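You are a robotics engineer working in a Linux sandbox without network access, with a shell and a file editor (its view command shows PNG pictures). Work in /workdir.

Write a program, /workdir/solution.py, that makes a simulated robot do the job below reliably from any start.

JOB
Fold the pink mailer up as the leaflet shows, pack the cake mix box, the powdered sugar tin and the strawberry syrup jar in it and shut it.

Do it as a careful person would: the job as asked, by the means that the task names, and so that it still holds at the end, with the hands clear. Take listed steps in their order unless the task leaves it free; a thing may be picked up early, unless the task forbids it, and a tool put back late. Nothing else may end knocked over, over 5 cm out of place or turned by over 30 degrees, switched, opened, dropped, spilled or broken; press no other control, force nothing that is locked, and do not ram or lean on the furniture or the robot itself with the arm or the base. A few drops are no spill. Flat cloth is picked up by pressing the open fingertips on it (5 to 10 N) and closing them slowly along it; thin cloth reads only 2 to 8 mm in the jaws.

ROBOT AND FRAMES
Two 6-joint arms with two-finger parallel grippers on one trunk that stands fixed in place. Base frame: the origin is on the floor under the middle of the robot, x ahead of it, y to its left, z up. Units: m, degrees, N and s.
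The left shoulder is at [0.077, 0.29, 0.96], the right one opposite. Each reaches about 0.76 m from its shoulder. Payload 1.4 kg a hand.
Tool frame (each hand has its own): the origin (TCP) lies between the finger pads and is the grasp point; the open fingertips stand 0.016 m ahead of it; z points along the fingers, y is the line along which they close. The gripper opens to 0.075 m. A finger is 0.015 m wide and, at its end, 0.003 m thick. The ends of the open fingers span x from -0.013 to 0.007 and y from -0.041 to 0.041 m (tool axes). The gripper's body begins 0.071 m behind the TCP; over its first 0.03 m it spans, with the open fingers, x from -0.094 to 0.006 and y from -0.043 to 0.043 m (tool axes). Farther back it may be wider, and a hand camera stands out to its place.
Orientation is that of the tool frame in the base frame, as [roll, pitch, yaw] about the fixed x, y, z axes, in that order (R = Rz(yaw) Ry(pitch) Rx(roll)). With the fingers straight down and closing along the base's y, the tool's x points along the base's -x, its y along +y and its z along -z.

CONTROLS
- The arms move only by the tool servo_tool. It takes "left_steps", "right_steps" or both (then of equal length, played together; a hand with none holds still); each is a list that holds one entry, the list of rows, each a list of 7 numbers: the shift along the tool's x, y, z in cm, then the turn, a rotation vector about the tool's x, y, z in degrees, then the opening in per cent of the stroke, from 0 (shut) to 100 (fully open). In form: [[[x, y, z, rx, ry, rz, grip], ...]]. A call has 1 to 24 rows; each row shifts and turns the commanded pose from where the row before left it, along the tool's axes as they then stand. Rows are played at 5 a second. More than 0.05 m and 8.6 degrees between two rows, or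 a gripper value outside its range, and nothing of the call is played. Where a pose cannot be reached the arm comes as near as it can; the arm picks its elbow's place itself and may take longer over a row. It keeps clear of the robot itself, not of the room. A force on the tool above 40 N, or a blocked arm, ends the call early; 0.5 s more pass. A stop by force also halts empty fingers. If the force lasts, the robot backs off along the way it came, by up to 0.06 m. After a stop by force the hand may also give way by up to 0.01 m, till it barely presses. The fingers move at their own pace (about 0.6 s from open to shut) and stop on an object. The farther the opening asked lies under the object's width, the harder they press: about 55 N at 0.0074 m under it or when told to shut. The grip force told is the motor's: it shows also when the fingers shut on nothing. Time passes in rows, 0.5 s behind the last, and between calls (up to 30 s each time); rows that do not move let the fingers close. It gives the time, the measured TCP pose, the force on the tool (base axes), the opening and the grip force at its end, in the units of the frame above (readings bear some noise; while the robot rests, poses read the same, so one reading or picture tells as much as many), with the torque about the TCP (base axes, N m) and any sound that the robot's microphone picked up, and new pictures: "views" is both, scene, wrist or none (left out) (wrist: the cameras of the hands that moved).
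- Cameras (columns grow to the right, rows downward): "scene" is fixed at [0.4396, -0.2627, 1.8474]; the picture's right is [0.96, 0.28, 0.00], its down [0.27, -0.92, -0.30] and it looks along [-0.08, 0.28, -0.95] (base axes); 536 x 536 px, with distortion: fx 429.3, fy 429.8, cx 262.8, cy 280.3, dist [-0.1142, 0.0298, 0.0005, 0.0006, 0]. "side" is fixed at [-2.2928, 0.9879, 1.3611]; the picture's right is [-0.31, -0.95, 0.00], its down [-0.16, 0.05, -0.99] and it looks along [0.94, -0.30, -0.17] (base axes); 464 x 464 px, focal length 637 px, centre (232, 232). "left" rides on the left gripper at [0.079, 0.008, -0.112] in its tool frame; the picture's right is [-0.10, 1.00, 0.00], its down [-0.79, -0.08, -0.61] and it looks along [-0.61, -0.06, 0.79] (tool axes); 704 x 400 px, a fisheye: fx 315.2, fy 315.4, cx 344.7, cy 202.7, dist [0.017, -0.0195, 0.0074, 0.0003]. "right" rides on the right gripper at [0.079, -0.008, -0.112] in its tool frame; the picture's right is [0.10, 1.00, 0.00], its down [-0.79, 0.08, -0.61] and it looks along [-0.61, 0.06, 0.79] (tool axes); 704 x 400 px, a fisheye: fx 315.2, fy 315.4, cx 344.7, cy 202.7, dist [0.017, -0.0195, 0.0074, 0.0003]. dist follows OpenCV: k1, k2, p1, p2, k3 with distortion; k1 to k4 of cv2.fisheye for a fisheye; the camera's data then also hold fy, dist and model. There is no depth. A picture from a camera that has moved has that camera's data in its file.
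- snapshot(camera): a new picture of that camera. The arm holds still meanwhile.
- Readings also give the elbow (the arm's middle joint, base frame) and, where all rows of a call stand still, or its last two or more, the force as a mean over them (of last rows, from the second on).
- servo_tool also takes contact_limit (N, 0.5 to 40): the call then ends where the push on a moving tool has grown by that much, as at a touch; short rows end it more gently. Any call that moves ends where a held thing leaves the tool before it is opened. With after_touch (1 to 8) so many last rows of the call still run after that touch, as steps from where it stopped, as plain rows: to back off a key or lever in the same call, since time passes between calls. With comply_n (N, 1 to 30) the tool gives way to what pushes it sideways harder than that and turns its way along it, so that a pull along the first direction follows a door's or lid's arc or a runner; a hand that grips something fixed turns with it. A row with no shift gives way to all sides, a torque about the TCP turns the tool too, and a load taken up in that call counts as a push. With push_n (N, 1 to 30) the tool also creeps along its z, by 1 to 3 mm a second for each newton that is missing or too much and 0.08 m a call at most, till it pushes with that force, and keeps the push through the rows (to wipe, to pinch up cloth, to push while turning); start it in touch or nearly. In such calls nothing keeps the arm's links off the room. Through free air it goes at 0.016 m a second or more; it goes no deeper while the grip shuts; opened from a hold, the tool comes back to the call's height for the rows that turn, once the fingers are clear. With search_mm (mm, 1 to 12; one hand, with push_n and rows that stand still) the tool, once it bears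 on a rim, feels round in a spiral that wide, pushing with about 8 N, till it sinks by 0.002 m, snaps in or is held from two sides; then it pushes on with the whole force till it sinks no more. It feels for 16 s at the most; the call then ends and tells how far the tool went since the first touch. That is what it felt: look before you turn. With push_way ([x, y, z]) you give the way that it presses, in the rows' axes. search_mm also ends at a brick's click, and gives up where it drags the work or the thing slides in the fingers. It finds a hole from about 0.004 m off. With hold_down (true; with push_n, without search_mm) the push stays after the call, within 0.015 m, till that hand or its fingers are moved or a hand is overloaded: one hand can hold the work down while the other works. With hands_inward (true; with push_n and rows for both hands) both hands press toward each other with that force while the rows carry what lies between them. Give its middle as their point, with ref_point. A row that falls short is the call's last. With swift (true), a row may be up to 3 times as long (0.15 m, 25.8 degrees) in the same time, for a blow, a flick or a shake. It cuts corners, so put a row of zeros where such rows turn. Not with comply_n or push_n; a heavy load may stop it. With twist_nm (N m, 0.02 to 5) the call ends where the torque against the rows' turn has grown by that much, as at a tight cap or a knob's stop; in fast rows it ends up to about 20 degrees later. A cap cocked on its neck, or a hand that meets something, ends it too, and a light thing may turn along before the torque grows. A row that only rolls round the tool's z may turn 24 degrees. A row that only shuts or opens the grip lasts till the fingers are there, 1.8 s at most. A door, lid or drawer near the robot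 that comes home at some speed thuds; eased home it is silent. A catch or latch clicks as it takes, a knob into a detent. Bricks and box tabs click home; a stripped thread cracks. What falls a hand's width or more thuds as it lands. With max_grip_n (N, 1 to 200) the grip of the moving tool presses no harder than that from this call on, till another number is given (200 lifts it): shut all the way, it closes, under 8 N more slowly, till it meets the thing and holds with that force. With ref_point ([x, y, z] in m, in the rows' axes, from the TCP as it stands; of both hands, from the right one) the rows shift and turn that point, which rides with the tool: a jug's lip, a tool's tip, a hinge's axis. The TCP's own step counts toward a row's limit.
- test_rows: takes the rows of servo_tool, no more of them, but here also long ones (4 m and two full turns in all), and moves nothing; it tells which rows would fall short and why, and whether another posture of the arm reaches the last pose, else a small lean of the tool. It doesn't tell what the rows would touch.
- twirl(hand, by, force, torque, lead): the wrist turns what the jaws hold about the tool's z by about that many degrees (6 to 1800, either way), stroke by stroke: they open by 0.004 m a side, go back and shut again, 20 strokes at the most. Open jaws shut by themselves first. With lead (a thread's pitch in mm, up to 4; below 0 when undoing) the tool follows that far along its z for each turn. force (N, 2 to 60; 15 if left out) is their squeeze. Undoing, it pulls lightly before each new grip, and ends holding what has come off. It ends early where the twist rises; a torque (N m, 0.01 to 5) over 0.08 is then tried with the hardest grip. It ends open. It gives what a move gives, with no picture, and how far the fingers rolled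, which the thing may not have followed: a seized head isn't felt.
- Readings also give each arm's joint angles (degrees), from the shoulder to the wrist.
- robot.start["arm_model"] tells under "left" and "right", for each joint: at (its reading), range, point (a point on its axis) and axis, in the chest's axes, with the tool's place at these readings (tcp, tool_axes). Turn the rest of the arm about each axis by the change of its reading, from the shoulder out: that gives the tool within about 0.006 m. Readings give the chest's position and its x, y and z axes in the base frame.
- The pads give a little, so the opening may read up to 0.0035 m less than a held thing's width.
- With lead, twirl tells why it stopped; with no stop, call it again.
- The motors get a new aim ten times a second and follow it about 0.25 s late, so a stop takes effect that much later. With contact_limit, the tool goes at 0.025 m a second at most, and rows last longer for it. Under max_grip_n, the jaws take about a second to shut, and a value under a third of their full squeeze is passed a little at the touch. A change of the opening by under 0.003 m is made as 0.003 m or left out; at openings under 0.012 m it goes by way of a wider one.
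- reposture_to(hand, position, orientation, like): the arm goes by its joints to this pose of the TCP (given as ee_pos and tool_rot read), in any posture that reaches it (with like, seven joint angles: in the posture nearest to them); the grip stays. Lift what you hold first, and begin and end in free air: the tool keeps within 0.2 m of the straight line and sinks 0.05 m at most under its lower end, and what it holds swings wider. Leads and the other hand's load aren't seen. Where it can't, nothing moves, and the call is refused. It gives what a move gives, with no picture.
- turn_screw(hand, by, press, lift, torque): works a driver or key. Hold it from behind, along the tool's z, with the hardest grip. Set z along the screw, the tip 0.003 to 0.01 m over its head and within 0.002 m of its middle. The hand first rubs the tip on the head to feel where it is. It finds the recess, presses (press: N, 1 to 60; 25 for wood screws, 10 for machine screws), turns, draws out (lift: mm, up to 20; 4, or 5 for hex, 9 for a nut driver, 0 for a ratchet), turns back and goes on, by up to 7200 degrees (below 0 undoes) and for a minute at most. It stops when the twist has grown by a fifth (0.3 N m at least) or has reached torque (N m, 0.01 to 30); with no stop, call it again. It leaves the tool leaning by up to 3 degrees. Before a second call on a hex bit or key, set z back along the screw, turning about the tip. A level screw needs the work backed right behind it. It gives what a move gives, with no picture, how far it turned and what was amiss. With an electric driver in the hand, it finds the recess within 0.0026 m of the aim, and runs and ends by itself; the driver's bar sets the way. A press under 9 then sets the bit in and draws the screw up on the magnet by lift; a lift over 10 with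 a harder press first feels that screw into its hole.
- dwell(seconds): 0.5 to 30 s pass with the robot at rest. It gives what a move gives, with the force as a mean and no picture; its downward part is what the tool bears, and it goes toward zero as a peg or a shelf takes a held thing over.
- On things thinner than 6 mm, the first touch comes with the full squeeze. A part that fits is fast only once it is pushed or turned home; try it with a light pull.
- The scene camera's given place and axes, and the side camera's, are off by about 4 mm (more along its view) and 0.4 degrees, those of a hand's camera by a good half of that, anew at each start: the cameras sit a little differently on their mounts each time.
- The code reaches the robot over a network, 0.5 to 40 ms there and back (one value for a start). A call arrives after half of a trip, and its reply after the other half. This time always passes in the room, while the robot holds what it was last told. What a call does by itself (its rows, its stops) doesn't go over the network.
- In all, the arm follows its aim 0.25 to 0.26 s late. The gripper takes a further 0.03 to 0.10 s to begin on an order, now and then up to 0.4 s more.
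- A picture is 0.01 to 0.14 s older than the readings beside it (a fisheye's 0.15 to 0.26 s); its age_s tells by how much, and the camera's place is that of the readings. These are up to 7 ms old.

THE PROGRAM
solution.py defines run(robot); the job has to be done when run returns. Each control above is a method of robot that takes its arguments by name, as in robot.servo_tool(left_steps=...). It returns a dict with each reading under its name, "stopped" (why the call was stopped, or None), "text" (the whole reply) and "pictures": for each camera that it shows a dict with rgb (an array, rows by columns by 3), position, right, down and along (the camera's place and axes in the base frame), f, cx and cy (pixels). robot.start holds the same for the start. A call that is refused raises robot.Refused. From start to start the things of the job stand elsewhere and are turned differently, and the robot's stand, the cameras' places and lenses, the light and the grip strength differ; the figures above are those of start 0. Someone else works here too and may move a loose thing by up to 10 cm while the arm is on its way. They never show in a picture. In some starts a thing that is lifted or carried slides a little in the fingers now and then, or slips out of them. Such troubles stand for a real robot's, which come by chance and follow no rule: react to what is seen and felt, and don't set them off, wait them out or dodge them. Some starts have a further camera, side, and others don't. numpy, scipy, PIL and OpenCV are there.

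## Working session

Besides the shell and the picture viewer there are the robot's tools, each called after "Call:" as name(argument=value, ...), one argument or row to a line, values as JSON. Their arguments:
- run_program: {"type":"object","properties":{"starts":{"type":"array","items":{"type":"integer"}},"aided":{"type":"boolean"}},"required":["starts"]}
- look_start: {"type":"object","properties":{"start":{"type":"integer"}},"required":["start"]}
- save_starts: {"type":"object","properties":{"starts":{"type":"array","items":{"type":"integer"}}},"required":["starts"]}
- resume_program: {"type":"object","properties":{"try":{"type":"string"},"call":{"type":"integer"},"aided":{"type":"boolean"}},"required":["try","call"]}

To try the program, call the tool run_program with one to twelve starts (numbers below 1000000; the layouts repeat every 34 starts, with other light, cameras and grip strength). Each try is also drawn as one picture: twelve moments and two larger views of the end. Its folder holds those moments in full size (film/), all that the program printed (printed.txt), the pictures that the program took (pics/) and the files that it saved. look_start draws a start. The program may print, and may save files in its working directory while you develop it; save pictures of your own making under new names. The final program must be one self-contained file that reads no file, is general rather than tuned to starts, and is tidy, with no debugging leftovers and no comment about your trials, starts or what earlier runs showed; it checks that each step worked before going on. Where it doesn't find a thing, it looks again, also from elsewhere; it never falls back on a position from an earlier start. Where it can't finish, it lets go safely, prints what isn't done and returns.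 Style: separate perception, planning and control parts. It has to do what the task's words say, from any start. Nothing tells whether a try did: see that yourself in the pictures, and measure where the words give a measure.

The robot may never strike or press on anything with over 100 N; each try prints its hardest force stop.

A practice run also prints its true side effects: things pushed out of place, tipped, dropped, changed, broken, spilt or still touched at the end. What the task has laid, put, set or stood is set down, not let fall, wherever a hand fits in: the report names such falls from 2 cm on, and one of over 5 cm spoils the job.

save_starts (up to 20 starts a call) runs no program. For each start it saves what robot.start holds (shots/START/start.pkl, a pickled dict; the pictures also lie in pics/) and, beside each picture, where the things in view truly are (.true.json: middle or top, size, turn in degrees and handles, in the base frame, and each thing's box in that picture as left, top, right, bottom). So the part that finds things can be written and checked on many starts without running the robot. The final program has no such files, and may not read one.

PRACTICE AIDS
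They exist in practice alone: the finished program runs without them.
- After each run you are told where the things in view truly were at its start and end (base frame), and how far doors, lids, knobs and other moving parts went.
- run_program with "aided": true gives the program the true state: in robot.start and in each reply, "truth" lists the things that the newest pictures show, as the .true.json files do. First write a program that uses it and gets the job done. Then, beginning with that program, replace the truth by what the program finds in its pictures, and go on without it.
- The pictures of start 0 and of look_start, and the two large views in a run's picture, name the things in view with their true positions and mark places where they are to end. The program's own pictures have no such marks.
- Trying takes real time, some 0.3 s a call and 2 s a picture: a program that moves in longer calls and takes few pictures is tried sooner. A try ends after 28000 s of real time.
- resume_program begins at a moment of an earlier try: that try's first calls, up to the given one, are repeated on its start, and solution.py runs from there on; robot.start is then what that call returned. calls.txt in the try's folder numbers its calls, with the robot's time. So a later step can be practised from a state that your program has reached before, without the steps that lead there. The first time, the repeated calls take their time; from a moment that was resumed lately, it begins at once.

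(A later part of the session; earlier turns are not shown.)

```bash
cd /workdir; export OMP_NUM_THREADS=1; python3 tools/blk.py 084_start125:089:jar 084_start125:090:jar 084_start125:100:jar 084_start119:100:jar 084_start119:102:jar 084_start119:104:jar 084_start126:096:tin 084_start126:098:tin 084_start126:100:tin; grep -n "def colour" -A16 src/d_perception.py; grep -n "^def climb" -A16 src/d_perception.py
```

```text
084_start125:089:jar dict_keys(['name', 'centre', 'size', 'yaw', 'tilt', 'foot_top_z']) 0.63 (-42,-1,0)
    gold [0.1899999976158142, -0.6399999856948853] [0.75, 0.6299999952316284, 0.3100000023841858]    red [0.7300000190734863, -0.11999999731779099] [0.47999998927116394, 0.2199999988079071, 0.20000000298023224]
084_start125:090:jar  0.51 (-34,11,0)
    gold [0.1599999964237213, -0.4399999976158142] [0.7799999713897705, 0.6700000166893005, 0.4300000071525574]    red [0.6000000238418579, -0.10999999940395355] [0.44999998807907104, 0.23000000417232513, 0.2199999988079071]
084_start125:100:jar  0.62 (-26,9,0)
    gold [0.17000000178813934, -0.49000000953674316] [0.7799999713897705, 0.6600000262260437, 0.4000000059604645]    red [0.5299999713897705, -0.10000000149011612] [0.4399999976158142, 0.25, 0.23000000417232513]
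084_start119:100:jar  0.76 (-19,-14,0)
    gold [0.20000000298023224, -0.6800000071525574] [0.7400000095367432, 0.6100000143051147, 0.3100000023841858]    red [0.550000011920929, -0.44999998807907104] [0.3499999940395355, 0.20000000298023224, 0.1599999964237213]
084_start119:102:jar  0.62 (-6,-12,0)
    gold [0.2199999988079071, -0.6200000047683716] [0.8700000047683716, 0.699999988079071, 0.3799999952316284]    red [0.5099999904632568, -0.07999999821186066] [0.3799999952316284, 0.23000000417232513, 0.2199999988079071]
084_start119:104:jar  0.58 (-8,-11,0)
    gold [0.2199999988079071, -0.6000000238418579] [0.8700000047683716, 0.699999988079071, 0.3799999952316284]    red [0.5, -0.09000000357627869] [0.3799999952316284, 0.2199999988079071, 0.2199999988079071]
084_start126:096:tin  0.36 (-5,-1,0)
    white [0.009999999776482582, 0.009999999776482582] [1.0700000524520874, 1.0499999523162842, 1.059999942779541]    blue [0.0, 0.11999999731779099] [0.6499999761581421, 0.6499999761581421, 0.7200000286102295]    blue [0.3499999940395355, 0.07999999821186066] [0.6600000262260437, 0.44999998807907104, 0.28999999165534973]
084_start126:098:tin  0.42 (-2,4,0)
    white [0.009999999776482582, 0.009999999776482582] [1.0199999809265137, 0.9900000095367432, 0.9800000190734863]    blue [-0.05999999865889549, 0.1599999964237213] [0.5099999904632568, 0.5699999928474426, 0.6700000166893005]    blue [0.05000000074505806, 0.2199999988079071] [0.30000001192092896, 0.30000001192092896, 0.3799999952316284]
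084_start126:100:tin  0.40 (2,1,0)
    white [0.0, 0.009999999776482582] [0.9300000071525574, 0.9300000071525574, 0.9200000166893005]    blue [-0.07000000029802322, 0.12999999523162842] [0.5400000214576721, 0.5799999833106995, 0.6700000166893005]    blue [0.1599999964237213, 0.14000000059604645] [0.4399999976158142, 0.3499999940395355, 0.3499999940395355]
100:    def colour(self, name):
101-        """How well each pixel fits a colour."""
102-        if name == 'pink':
103-            return self.pink * self.free
104-        hue, spread, least, most = COLOURS[name]
105-        red, blue = np.log(self.rgb[..., ::2] / self.rgb[..., 1:2]).transpose(2, 0, 1)
106-        off, saturation = wrap(np.degrees(np.arctan2(-blue, red)) - hue), np.hypot(red, blue)
107-        return (np.exp(-0.5 * (off / spread) ** 2) * ramp(saturation, least - 0.4 * abs(least), least) *
108-                ramp(saturation, 1.2 * most + 0.04, most) * self.free)
109-
110-
111-# ---------------------------------------------------------------------------------------------
112-# Perception: the mailer and the arms' errors
113-# ---------------------------------------------------------------------------------------------
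114-
115-def _rim(spacing=6):
116-    """Points along the panels' outlines: panel, place, direction, and whether the card is cut there."""
230:def climb(scores, places, spreads, random, kept=40):
231-    """The place with the highest score: the best ones of `places` each wander uphill, in ever shorter steps."""
232-    places = places[np.argsort(-scores(places))[:kept]]
233-    for spread in spreads:
234-        tried = places[:, None] + random.normal(0, 1, (len(places), 20, 3)) * spread * (np.arange(20) > 0)[:, None]
235-        values = scores(tried.reshape(-1, 3)).reshape(-1, 20)
236-        places = tried[np.arange(len(tried)), values.argmax(1)]
237-    return places[values.max(1).argmax()]
238-
239-
240-def family(name):
241-    """Indices of a panel and of all that hang on it."""
242-    return [NAMES.index(name)] + [k for child, p in PANELS.items() if p.parent == name for k in family(child)]
243-
244-
245-ARM_DOUBT = np.r_[np.radians([3.5] * 6), [15] * 3, [1.8] * 3, [.25] * 3]
246-ARM_DRIFT = np.r_[np.radians([.03, .05, .05, .08, .08, .08]), [.15] * 3, [.02] * 3, [.005] * 3]
```

View /workdir/v/m.png

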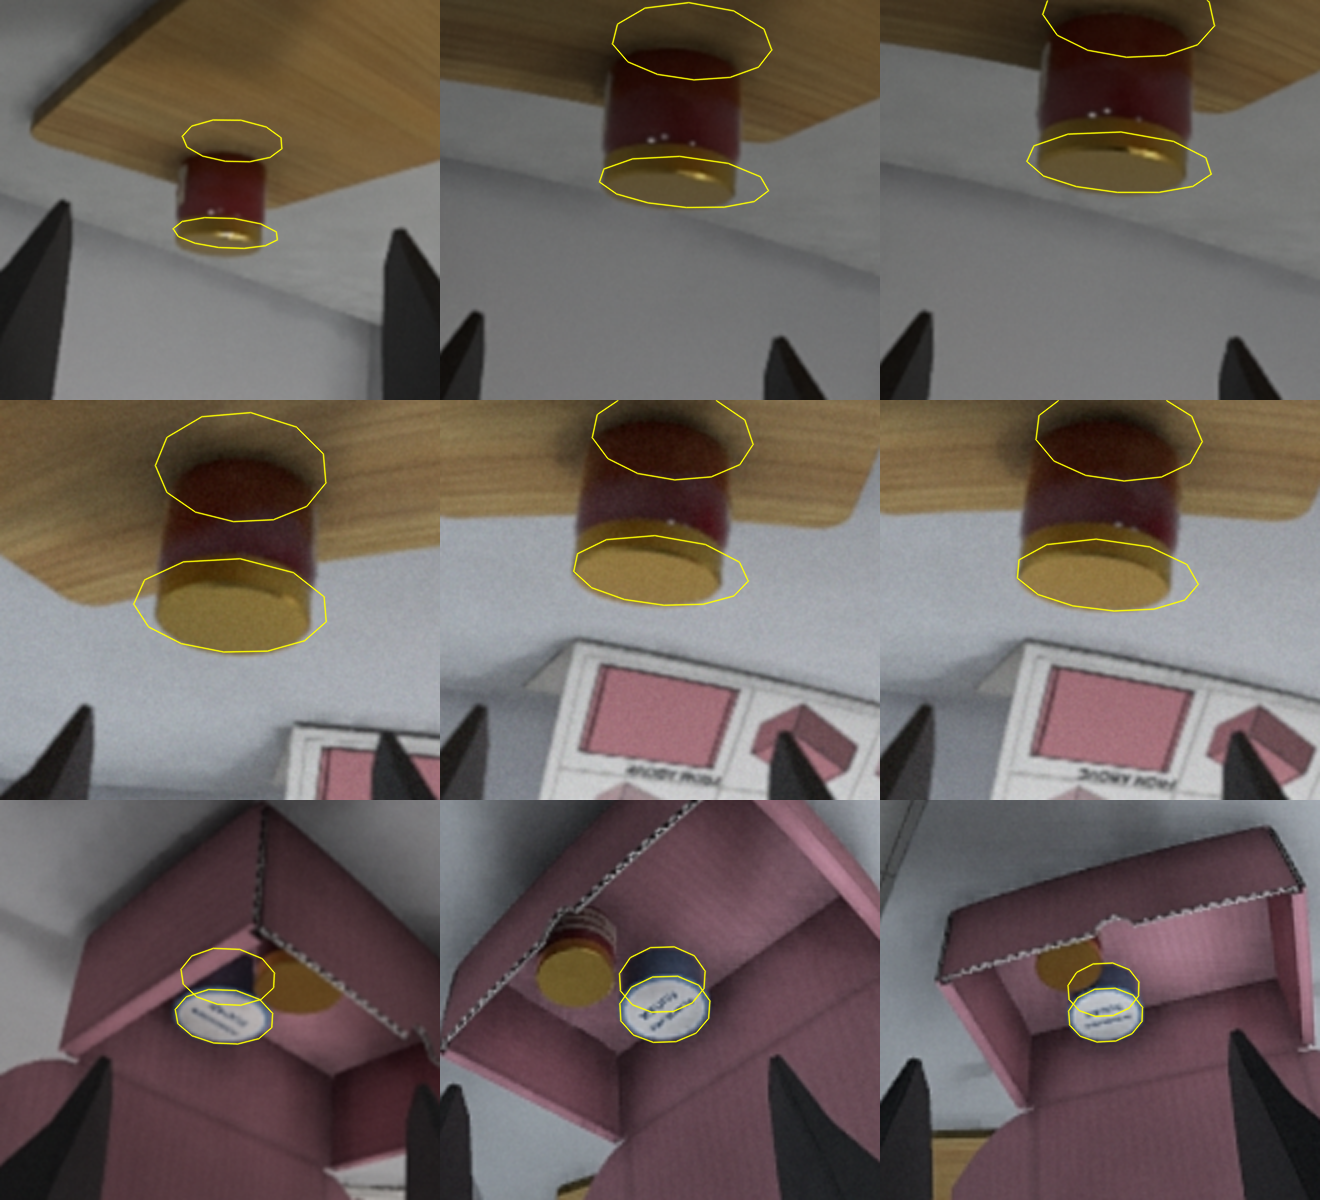

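```bash
cd /workdir && wc -l src/*.py && ls runs | tail -15
```

```text
   116 src/a_geometry.py
   127 src/b_robot.py
   125 src/c_mailer.py
   462 src/d_perception.py
    85 src/e_eyes.py
   260 src/f0_planning.py
   540 src/f1_steps.py
   177 src/g_stands.py
   266 src/i_control.py
   461 src/j_moves.py
   237 src/k_job.py
  2856 total
083_start24
083_start28
083_start3
083_start30
083_start9
084_start102
084_start111
084_start114
084_start117
084_start119
084_start125
084_start126
084_start127
084_start130
084_start132
```

```bash
cd /workdir && cat src/j_moves.py
```

```text
# ---------------------------------------------------------------------------------------------
# Control: the moves
# ---------------------------------------------------------------------------------------------

class Hands:
    """Makes the planned moves, each after a look from right above its place."""

    def __init__(self, rig):
        self.rig, self.arms, self.move = rig, rig.arms, rig.move
        self.planner = Planner(rig.arms)
        self.eyes = Eyes(rig, self.planner)

    @property
    def mailer(self):
        return self.planner.mailer

    def go(self, goals, **options):
        """Takes the hands to their goals through free air. If a route is barred or there is none,
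        another one is sought, for which an idle hand may be parked."""
        idle = {hand: PARKED[hand] for hand in HANDS if hand != self.planner.keeper and not self.arms[hand].holding}
        for attempt in range(5):
            route = self.planner.route({**idle, **goals} if attempt % 2 else goals, attempt)
            try:
                if route:
                    self.move(route, step=40, hold=2, **options)
                    break
            except Barred:
                pass
        else:
            raise Barred('no free route for the arms')
        for hand in route:
            self.rig.realign(hand)

    def reach(self, paths):
        """Goes to the first waypoints, with an idle hand out of the way of them all."""
        goals = {hand: ways[0] for hand, ways in paths.items()}
        for hand, ways in paths.items():
            other = self.arms[OTHER[hand]]
            if other.hand not in (*paths, self.planner.keeper) and arms_gap(self.planner.rate(hand, ways)[1], [Stance(other, other.goal)]) < 3:
                goals[other.hand] = PARKED[other.hand]
        self.go(goals)

    def watch(self, target, **wish):
        """Pictures of the place at `target`, taken with the hands that are free."""
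        paths = viewing_plan(self.planner, target, **wish).ways(self.mailer)
        return self.look(paths) if paths else []

    def glance(self, target, swing, pitch, far):
        """A picture of the place at `target`, taken with the hand that is best placed."""
        paths = self.planner.best([o for hand in HANDS for o in viewing_options(hand, target, swing, pitch, 0, far)]).ways(self.mailer)
        return self.look(paths) if paths else []

    def look(self, paths):
        """Pictures from the paths' first waypoints, or from as near to them as the hands get."""
        try:
            self.reach(paths)
        except Barred:
            self.move({hand: [self.arms[hand].goal] for hand in paths}, hold=2)
        return [self.eyes.view(hand) for hand in paths]

    def survey(self, *loose):
        """Looks at the mailer, from other sides if need be. The `loose` creases may stand at any angle."""
        for swing, pitch, far in ((0, 8, 340), (25, 20, 400), (-25, 0, 400), (0, 15, 470)):
            views = self.watch(apply(self.mailer.pose, (0, 15, 25)), swing=swing, pitch=pitch, far=far)
            if views and self.eyes.follow(views, loose):
                return views
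        raise Trouble('the mailer is not to be seen')

    def approach(self, planning, *args):
        """Plans a move, goes to where it begins and looks from there. Gives each hand's waypoints as they then are due."""
        for attempt in range(4):
            plan = planning(self.planner, *args)
            if not plan.options:
                raise Trouble('the hands do not reach there')
            planned = plan.ways(self.mailer)
            self.note('%s%s %.2f' % (planning.__name__[:-5], ''.join(h[0].upper() for h in planned), plan.value), *[w[1] for w in planned.values()])  # dev
            self.reach(planned)
            seen = self.eyes.follow([self.eyes.view(hand) for hand in planned])
            due = plan.ways(self.mailer)
            if not seen and attempt == 0:
                self.survey()
            elif all(max(np.divide(apart(a.pose, b.pose), (15, 8))) < 1 for hand in due for a, b in zip(planned[hand], due[hand])):
                return due
        raise Trouble('the mailer does not stay in its place')

    def let_go(self, hand):
        """Takes the force off, opens the jaws a little and draws them back till they are clear."""
        arm = self.arms[hand]
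        if self.planner.keeper == hand:
            self.planner.keeper = None
        self.move({hand: [Way(arm.pose(), arm.goal.width)]})
        self.rig.grip(hand, min(OPEN, max(arm.width + 12, 28)))
        here = arm.goal
        ends = [here.moved(here.pose, z=-back).moved(np.eye(4), z=up) for back, up in ((40, 0), (60, 0), (80, 0), (25, 45), (60, 30), (0, 70))]
        end = max(ends, key=lambda w: self.planner.rate(hand, [replace(w, room=20)])[0])
        self.move({hand: [here.moved(here.pose, z=-20), end]}, step=20)

    def withdraw(self, hands=None):
        """Frees the hands that are near things; without `hands`, all but one that keeps hold of the mailer."""
        for hand in hands or [h for h in HANDS if h != self.planner.keeper]:
            arm = self.arms[hand]
            if arm.holding or Stance(arm, Way(arm.pose(), arm.width)).clearance(self.mailer, self.planner.blocks, (), 20) < 1:
                try:
                    self.let_go(hand)
                except Stopped:
                    pass
        self.eyes.pushed(8, 3, 2)

    def slide(self, paths, press):
        """Presses shut fingertips on a flat thing and takes it along. The arms are soft, so they pull as hard as friction asks."""
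        level = np.eye(4)
        self.move({hand: [ways[1].moved(level, z=8)] for hand, ways in paths.items()})
        self.rig.settle(list(paths), 4, 2)
        self.move({hand: [ways[1].moved(level), ways[1].pressing(level, (0, 0, -press))] for hand, ways in paths.items()}, step=10)
        pulled = {}
        for hand, ways in paths.items():
            along = apply(ways[-2].pose, tip()) - apply(ways[1].pose, tip())
            pulled[hand] = [w.pressing(level, 0.5 * press * along / max(np.linalg.norm(along), 15) - (0, 0, press)) for w in ways[2:-1]]
        self.move(pulled, step=10, hold=1)
        self.note('slid', level, *paths, truth=1)  # dev
        ends = {hand: ways[-2].moved(level, *-self.arms[hand].miss()[:2]) for hand, ways in paths.items()}
        self.move({hand: [w.pressing(level, (0, 0, -press)), w, w.moved(level, z=45)] for hand, w in ends.items()}, step=15)

    def drag(self, target):
        """Slides the mailer with both hands. It slips a little under them, so they aim beyond the target."""
        self.slide(self.approach(drag_plan, blend(self.mailer.pose, target, 1.12)), DRAG_PRESS)
        self.eyes.pushed(10, 4, 0.5, target)

    def hover(self, plan, block):
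        """Goes to where a one-handed move on a thing begins, and looks whether it still stands there. Gives the hand and its waypoints."""
        if not plan.options:
            raise Trouble(f'the hands do not reach the {block.name}')
        (hand, planned), = plan.ways(self.mailer).items()
        self.note('%s %s %.2f' % (plan.options[0].make.__name__[:-5] + hand[0].upper(), block.name, plan.value), planned[1], planned[-1])  # dev
        self.reach({hand: planned})
        if self.eyes.find(block, [self.eyes.view(hand)], 15, 8) <= SURE and block.name != 'board':
            raise Trouble(f'the {block.name} is no longer in its place')
        return hand, plan.ways(self.mailer)[hand]

    def shove(self, by):
        """Shifts the board, with all that stands on it."""
        hand, ways = self.hover(shove_plan(self.planner, by), self.planner.block('board'))
        self.slide({hand: ways}, BOARD_PRESS)
        for block in riders(self.planner):
            block.pose = shift(*by) @ block.pose

    def nudge(self, good, plan):
        """Turns the cake box with a push."""
        hand, (over, start, end) = self.hover(plan, good)
        self.move({hand: [start.moved(good.pose, z=20)]}, hold=1)
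        self.rig.settle([hand], 3)
        self.move({hand: [start, end]}, step=8, hold=1)
        self.move({hand: [blend_ways(end, start, 0.3).moved(good.pose), over]}, step=20)

    def carry(self, target):
        """Slides the mailer by a wall."""
        hand = self.planner.keeper
        if not hand:
            (hand, ways), = self.approach(carry_plan, target).items()
            self.move({hand: [ways[1]]}, hold=1)
            self.rig.settle([hand], 2)
            if self.rig.grip(hand, 0) < 1.2:
                raise Trouble('the jaws missed the wall')
        arm, M = self.arms[hand], self.mailer.pose
        grasp = inverse(M) @ arm.pose()
        self.move({hand: [Way(blend(M, target, t) @ shift(z=2) @ grasp) for t in np.linspace(0, 1, 5)] + [Way(target @ grasp)]}, step=12, hold=1)
        self.eyes.pushed(5, 3, 0.5, arm.pose() @ inverse(grasp))
        if not self.planner.keeper:
            self.let_go(hand)

    def pinch_lift(self, name):
        """Takes a flat panel from crease to edge and tips it up, so that its edge stays off the table.
        The hand bears toward the crease, so that the outer tip slides and the inner one does not."""
        (hand, ways), = self.approach(pinch_lift_plan, name).items()
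        press, bias, squeeze = {'back ear': (16, 4, 10), 'inner': (20, 5, 12), 'front': (24, 6, 13)}[kind(name)]
        arm, down, E, top = self.arms[hand], ways[1], self.mailer.crease(name), ways[-1].angles[name]
        inner, length = np.sign(down.at[1]), PANELS[name].length
        for again in (True, False):
            self.move({hand: [down.moved(E, z=9)]})
            self.rig.settle([hand])
            self.move({hand: [down, down.pressing(E, (0, 0, -0.6 * press), tip(8 * inner)),
                              down.pressing(E, (0, bias, -press), tip(inner * down.width / 3))]}, step=6)
            held = self.rig.grip(hand, 0, squeeze)
            self.note('shut', E, hand)  # dev
            if not again or not length - 22 < held < length - 9:
                break
            self.rig.grip(hand, held + 4)
            self.move({hand: [arm.goal.moved(E, z=9)]})
            down = down.moved(E, y=length - 4 - held)
        pivot = E @ shift(*apply(inverse(E) @ arm.pose(), tip(inner * held / 2))[:2], CARD)

        def rolled(angle, force):
            pose = pivot @ frame(rx(-angle)) @ inverse(pivot) @ down.pose
            return Way(pose).pressing(E, (0, bias * (force / press) ** 3, -force), tip(inner * (held / 2 + 8)))

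        reached = 0
        for angles in ((5, 16), (27,), ((top + 27) / 2, top)):
            if arm.width > length - 14:
                self.move({hand: [rolled(a, np.interp(a, [20, 60], [press, 0.6 * press])) for a in angles]}, step=14, hold=2 * (top in angles))
                reached = angles[-1]
        self.note('top %d' % reached, E, hand)  # dev
        self.move({hand: [rolled(0.45 * reached, 0.5 * press), rolled(0.4 * reached, 0)]}, step=20)
        width = min(OPEN, max(held + 8, 20))
        self.rig.grip(hand, width)
        self.move({hand: [replace(rolled(0.3 * reached, 0), width=width).moved(E, z=60)]}, step=20)
        self.eyes.expect({name: max(0.45 * (reached - 12), 0)}, 8)

    def scoop(self, name, crush=0):
        """Folds a lifted panel well past upright while the other hand holds the blank down."""
        (hand, ways), (other, holding) = self.approach(scoop_plan, name).items()
        E, hold, press, last = self.mailer.crease(name), holding[2], -holding[1].force[2], ways[-1].angles[name]
        self.move({hand: [ways[1].moved(E, z=8)], other: [hold.moved(E, z=9)]})
        self.rig.settle([hand], 2)
        self.rig.settle([other], 4, 2)
        self.note('above', E, hand, other)  # dev
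        self.move({hand: [ways[1]], other: [hold, holding[1]]}, step=8)
        self.move({hand: [ways[1].moved(E, y=7), ways[2]]}, step=8)
        self.move({hand: ways[3:], other: [replace(hold, force=np.r_[-0.6 * w.force[:2], -press]) for w in ways[3:]]}, step=12, hold=4)
        self.note('fold', E, hand, other, truth=1)  # dev
        back = [replace(w.moved(E), width=48) for w in ways[:1:-1] if w.angles[name] > 86]
        back = {hand: back + [back[-1].moved(E, y=-6, z=55)]}
        if np.linalg.norm(self.arms[hand].miss()) > 28:
            raise Trouble('a hand is caught on something')
        if crush:
            self.move({hand: [ways[-1].pressing(E, (0, 1.5, -9))]})
            self.move({other: [hold, holding[0]]}, step=20)
            self.overfold(hand, crush)
            self.move(back, step=20)
        else:
            self.move({**back, other: [hold.pressing(E, (0, 0, -8))]}, step=25)
            self.move({other: [hold, holding[0]]}, step=20)
        self.eyes.expect({name: 87 if crush else 0.59 * (last - 12)}, 6)

    def overfold(self, hand, force):
        """The other hand joins the one that has folded the front wall, and each presses it down with this force."""
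        E, pressed, other = self.mailer.crease('front'), self.arms[hand].goal, OTHER[hand]
        self.eyes.expect({'front': 138}, 6)
        plan = overfold_plan(self.planner.supposing(keeper=hand), -np.sign(apply(inverse(E), pressed.pose[:3, 3])[0]))
        if not plan.options:
            raise Trouble('the second hand does not reach the front wall')
        over, touch, down = plan.ways(self.mailer)[other]
        self.go({other: over})
        self.move({other: [touch.moved(E, z=8)]})
        self.rig.settle([other], 2)
        for part in (0.5, 1):
            push = part * force * np.array([0, 0.2, -1])
            self.move({other: [blend_ways(touch, down, part * force / 28).pressing(E, push)],
                       hand: [pressed.moved(E, y=0.2 * part * force, z=-0.4 * part * force).pressing(E, push)]}, step=8, hold=int(4 * part))
        self.note('crush %d' % force, E, hand, other, truth=1)  # dev
        self.move({other: [touch, over.moved(E, y=-6, z=15)], hand: [pressed]}, step=20)
        self.go({other: PARKED[other]})
        self.eyes.expect({('front ear', side): -20 for side in SIDES}, 10)

    def front_ear(self, side):
        """Sweeps a front ear round while the other hand holds the front wall."""
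        (hand, ways), (other, holding) = self.approach(front_ear_plan, side).items()
        M, name = self.mailer.pose, ('front ear', side)
        self.move({hand: [ways[1]], other: [holding[1]]})
        self.rig.settle([other], 2)
        if self.rig.grip(other, 0, 30) < 1.2:
            raise Trouble('the jaws missed the front wall')
        self.move({other: [replace(holding[1], width=0).pressing(M, (0, 0, -6))]})
        self.move({hand: ways[2:-1]}, step=15, hold=4)
        self.note('sweep', M, hand, other, truth=1)  # dev
        self.move({hand: [w.moved(M) for w in ways[-3:-7:-1]] + [ways[-6].moved(M, z=55)]}, step=25)
        self.move({other: [replace(holding[1], width=0)]})
        self.rig.grip(other, 50)
        self.move({other: [holding[0]]}, step=20)
        self.eyes.expect({name: 0.59 * (ways[-2].angles[name] - 12)}, 6)

    def crank(self):
        """Raises the back wall by its ear, and keeps hold of it."""
        (hand, ways), = self.approach(crank_plan, crank_advance(self.planner)).items()
        M, arm = self.mailer.pose, self.arms[hand]
        self.move({hand: [ways[1]]})
        self.rig.settle([hand], 2)
        if self.rig.grip(hand, 0, hold=1) < 1.2:
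            raise Trouble('the jaws missed the back ear')
        self.note('gripped', M, hand)  # dev
        rise, press = ([replace(w, width=0) for w in part] for part in (ways[2:-5], ways[-5:]))
        self.move({hand: rise}, step=14)
        self.note('cranked', M, hand, truth=1)  # dev
        drift = shift(*(apply(arm.pose(), tip()) - apply(arm.goal.pose, tip()))[:2])
        press = [replace(w, pose=drift @ w.pose) for w in press]
        self.move({hand: [press[0].pressing(M, (0, -1, -6))]})
        self.rig.grip(hand, 0, 9, hold=2)
        for w in press[1:]:
            self.move({hand: [w]}, step=5, hold=2)
        self.move({hand: [press[-1]]}, hold=3)
        self.note('stop', M, hand, truth=1)  # dev
        self.rig.grip(hand, 0, hold=2)
        self.planner.keeper = hand
        self.eyes.pushed(10, 4, 1, drift @ press[-1].carry @ M)
        self.eyes.expect(press[-1].angles, 5)

    def tilt_back(self, angle):
        """Turns the hand that holds a back ear till the back wall stands at this angle."""
        hand, M = self.planner.keeper, self.mailer.pose
        pose = M @ about(rx(angle - self.mailer.angle('back')), (0, 66.5, CARD / 2)) @ inverse(M) @ self.arms[hand].pose()
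        self.move({hand: [Way(pose).pressing(M, (0, 0, -8), apply(inverse(pose) @ M, (apply(inverse(M), pose[:3, 3])[0], 25, 0)))]}, step=6)
        self.eyes.pushed(3, 1)
        self.eyes.expect({'back': angle}, 4)

    def back_ear(self, side, last):
        """Bends a back ear that stands out too far inward again."""
        (hand, ways), = self.approach(back_ear_plan, side, last).items()
        M = self.mailer.pose
        self.move({hand: ways[1:]}, step=12, hold=2)
        self.note('bent', M, hand, truth=1)  # dev
        self.move({hand: [w.moved(M) for w in ways[:2:-1]] + [ways[3].moved(M, y=-30, z=50)]}, step=20)
        self.eyes.expect({('back ear', side): 86}, 6)

    def roll(self, side):
        """Rolls a side over its ears while the other hand holds the mailer down."""
        (hand, ways), = self.approach(roll_plan, side).items()
        M, holder = self.mailer.pose, self.planner.keeper
        self.move({hand: [ways[1]]})
        self.rig.settle([hand], 2)
        hold = self.arms[holder].goal
        hold = replace(hold, at=apply(inverse(hold.pose) @ M, (-side * 85, 20, 0)))

        def holding(w):
            return {holder: [replace(hold, force=np.r_[-0.5 * w.force[:2], -14])]}

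        self.move({hand: ways[2:5], **holding(ways[4])}, step=8, max_grip_n=200)
        self.eyes.expect({('outer', side): 60, ('inner', side): 60}, 25)
        self.rig.steer(hand, ways[5:-2], holding, step=8)
        lowered = ways[-3].moved(M, z=ways[-2].pose[2, 3] - ways[-3].pose[2, 3])
        self.move({hand: [lowered, ways[-2]], holder: [hold.pressing(M, (0, 0, -8))]}, step=4, hold=3)
        self.note('closed', M, hand, holder, truth=1)  # dev
        self.seat(hand, side)

    def reseat(self, side):
        """Goes astride a side that is rolled but not locked, and seats it."""
        (hand, ways), = self.approach(seat_plan, side).items()
        self.move({hand: [ways[1]]}, step=10, hold=1, contact_limit=12)
        self.seat(hand, side)

    def seat(self, hand, side):
        """Feels where a rolled side stands, pushes its tabs out over their slots, and presses on its rim till both click."""
        arm, clicks = self.arms[hand], self.rig.clicks
        if abs(arm.miss()[2]) > 12 or not 6 < self.rig.grip(hand, 0, 35) < 12:
            raise Trouble('the side is not between the jaws')
        off = apply(inverse(self.mailer.pose) @ arm.pose(), tip())[0] - side * 104.5
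        self.eyes.pushed(5, 2, 1, self.mailer.pose @ shift(off))
        self.eyes.expect({('outer', side): 90, ('rim', side): 70, ('inner', side): 108}, 4)
        self.rig.grip(hand, 15)
        for cant, force in ((8, 27), (10, 29), (6.5, 30), (12, 31), (9, 33)):
            rest, *ways = [astride(self.mailer, side, height, 15, n, part * cant)
                           for height, n, part in ((17, 0, 0), (15, 5, 0.7), (14, 10, 1), (14, 20, 1), (15, force, 0.8))]
            self.move({hand: [rest]}, step=5)
            try:
                self.move({hand: ways}, step=5, hold=1)
            except Barred:
                pass
            self.note('pressed', self.mailer.pose, hand, truth=2)  # dev
            self.move({hand: [ways[0], rest]})
            if self.rig.clicks - clicks >= 2:
                break
        self.move({hand: [astride(self.mailer, side, 25, 30)]})

    def take_over(self, side):
        """A hand takes hold of a rolled side, and the other one lets go."""
        hand, holder = HANDS[side > 0], self.planner.keeper
        if apart(self.arms[hand].pose(), astride(self.mailer, side, 25, 13).pose)[0] > 15:
            self.move({hand: self.approach(seat_plan, side)[hand][1:]}, step=10)
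        self.move({hand: [astride(self.mailer, side, 25, 13)]})
        if self.rig.grip(hand, 0) < 5:
            raise Trouble('the jaws missed the side')
        if holder:
            self.let_go(holder)
        self.planner.keeper = hand

    def transfer(self, good, plan):
        """Carries a good as planned."""
        hand, (over, take, *planned) = self.hover(plan, good)
        arm, level = self.arms[hand], np.eye(4)
        self.move({hand: [blend_ways(over, take, 0.5), take.moved(level, z=12)]}, hold=1)
        self.rig.settle([hand], 3)
        self.move({hand: [take]}, step=6, hold=1)
        self.rig.settle([hand], 2)
        held = self.rig.grip(hand, 0, 14)
        self.note('taken', good.pose, hand)  # dev
        if abs(held - good.size[0]) > 8:
            raise Trouble(f'the jaws missed the {good.name}')
        slip, grasp = inverse(take.pose) @ arm.pose(), inverse(take.pose) @ good.pose

        def due():
            return [replace(w, pose=w.pose @ slip, width=held) for w in plan.ways(self.mailer)[hand][2:]]

        self.planner.blocks.remove(good)
        try:
            arm.weight = WEIGHT[good.name]
            self.move({hand: [replace(take.moved(level, z=45), width=held)]}, carrying=True)
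            arm.load = apply(inverse(take.pose), good.corners())
            self.go({hand: due()[0]}, carrying=True)
            self.eyes.follow([self.eyes.view(hand)])
            above, lower, put = due()
            self.move({hand: [lower]}, hold=1, carrying=True)
            self.rig.settle([hand], 2)
            self.move({hand: [put.moved(level, z=5)]}, step=8, hold=1, carrying=True)
            self.rig.settle([hand], 2)
            self.move({hand: [put.moved(level, z=-1)]}, step=3, hold=1, carrying=True)
            self.note('put', self.mailer.pose, hand)  # dev
        finally:
            good.pose = self.resting(arm.pose() @ inverse(slip) @ grasp)
            self.planner.blocks.append(good)
        self.rig.grip(hand, planned[-1].width)
        self.move({hand: [replace(w, width=arm.goal.width) for w in (lower, above)]})

    def resting(self, pose):
        """The pose of a good once it stands on what is under it."""
        board, place = self.planner.block('board'), pose[:3, 3]
        height = (board.size[2] if outside(apply(inverse(board.pose), place), board.edges) < 0 else
                  CARD if outside(apply(inverse(self.mailer.pose), place), EDGES[0]) < 0 else 0)
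        return poses_of([place_of(pose)], TABLE + height)[0]

    def wing(self, side):
        """Folds a wing flat onto the lid, so that it springs back no farther than upright."""
        (hand, ways), (other, holding) = self.approach(wing_plan, side).items()
        M = self.mailer.pose
        self.move({hand: [ways[1]], other: [holding[1]]}, hold=1)
        self.rig.settle([other], 2)
        self.rig.grip(other, 0, 30)
        hold = self.arms[other].goal
        self.move({hand: ways[2:-1], other: [replace(hold, force=np.r_[-0.5 * w.force[:2], -10]) for w in ways[2:-1]]}, step=12, hold=3)
        self.note('sweep', M, hand, other, truth=1)  # dev
        self.move({hand: [w.moved(M) for w in ways[-3:-6:-1]] + ways[-1:]}, step=20)
        self.move({other: [hold]})
        self.rig.grip(other, holding[0].width)
        self.move({other: [holding[0]]}, step=20)
        self.eyes.expect({('wing', side): 90}, 6)
        self.eyes.expect({'lid': self.mailer.angle('lid')}, 4)

    def shut(self):
        """Bends the flap, swings the lid down and tucks the flap in behind the front wall."""
        plan = lid_plan(self.planner)
        if not plan.options:
            raise Trouble('the hands do not reach the flap')
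        (other, turning), = self.approach(lambda _: Plan(plan.value, plan.options[:1])).items()
        hand, ways, M = OTHER[other], plan.options[1].ways(self.mailer), self.mailer.pose
        self.move({other: [turning[1]]}, hold=1)
        self.rig.settle([other], 2)
        if self.rig.grip(other, 0) < 1.2:
            raise Trouble('the jaws missed the flap')
        self.move({other: turning[2:-2]}, step=15, hold=2)
        self.note('twist', M, other, truth=1)  # dev
        self.eyes.expect(turning[-3].angles, 5)
        self.go({hand: ways[0]})
        self.move({hand: [ways[1]]}, hold=1, max_grip_n=200)
        self.rig.settle([hand], 2)
        self.move({hand: [ways[2]], other: [turning[-3].moved(M)]}, step=6, hold=1)
        self.rig.grip(other, turning[-2].width)
        self.move({other: turning[-1:]}, step=20)
        self.note('alone', M, hand, other, truth=1)  # dev
        self.go({other: PARKED[other]})
        for part in [ways[3:5], ways[5:7], ways[7:9]] + [[w] for w in ways[9:-1] + [ways[-2].pressing(M, (0, 0, -15))]]:
            self.move({hand: part}, step=8, hold=1)
            self.note('tuck', M, hand, truth=1)  # dev
        self.move({hand: [ways[-2].moved(M), ways[-1]]})
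        self.eyes.expect({'lid': 90, 'flap': 90}, 3)
```

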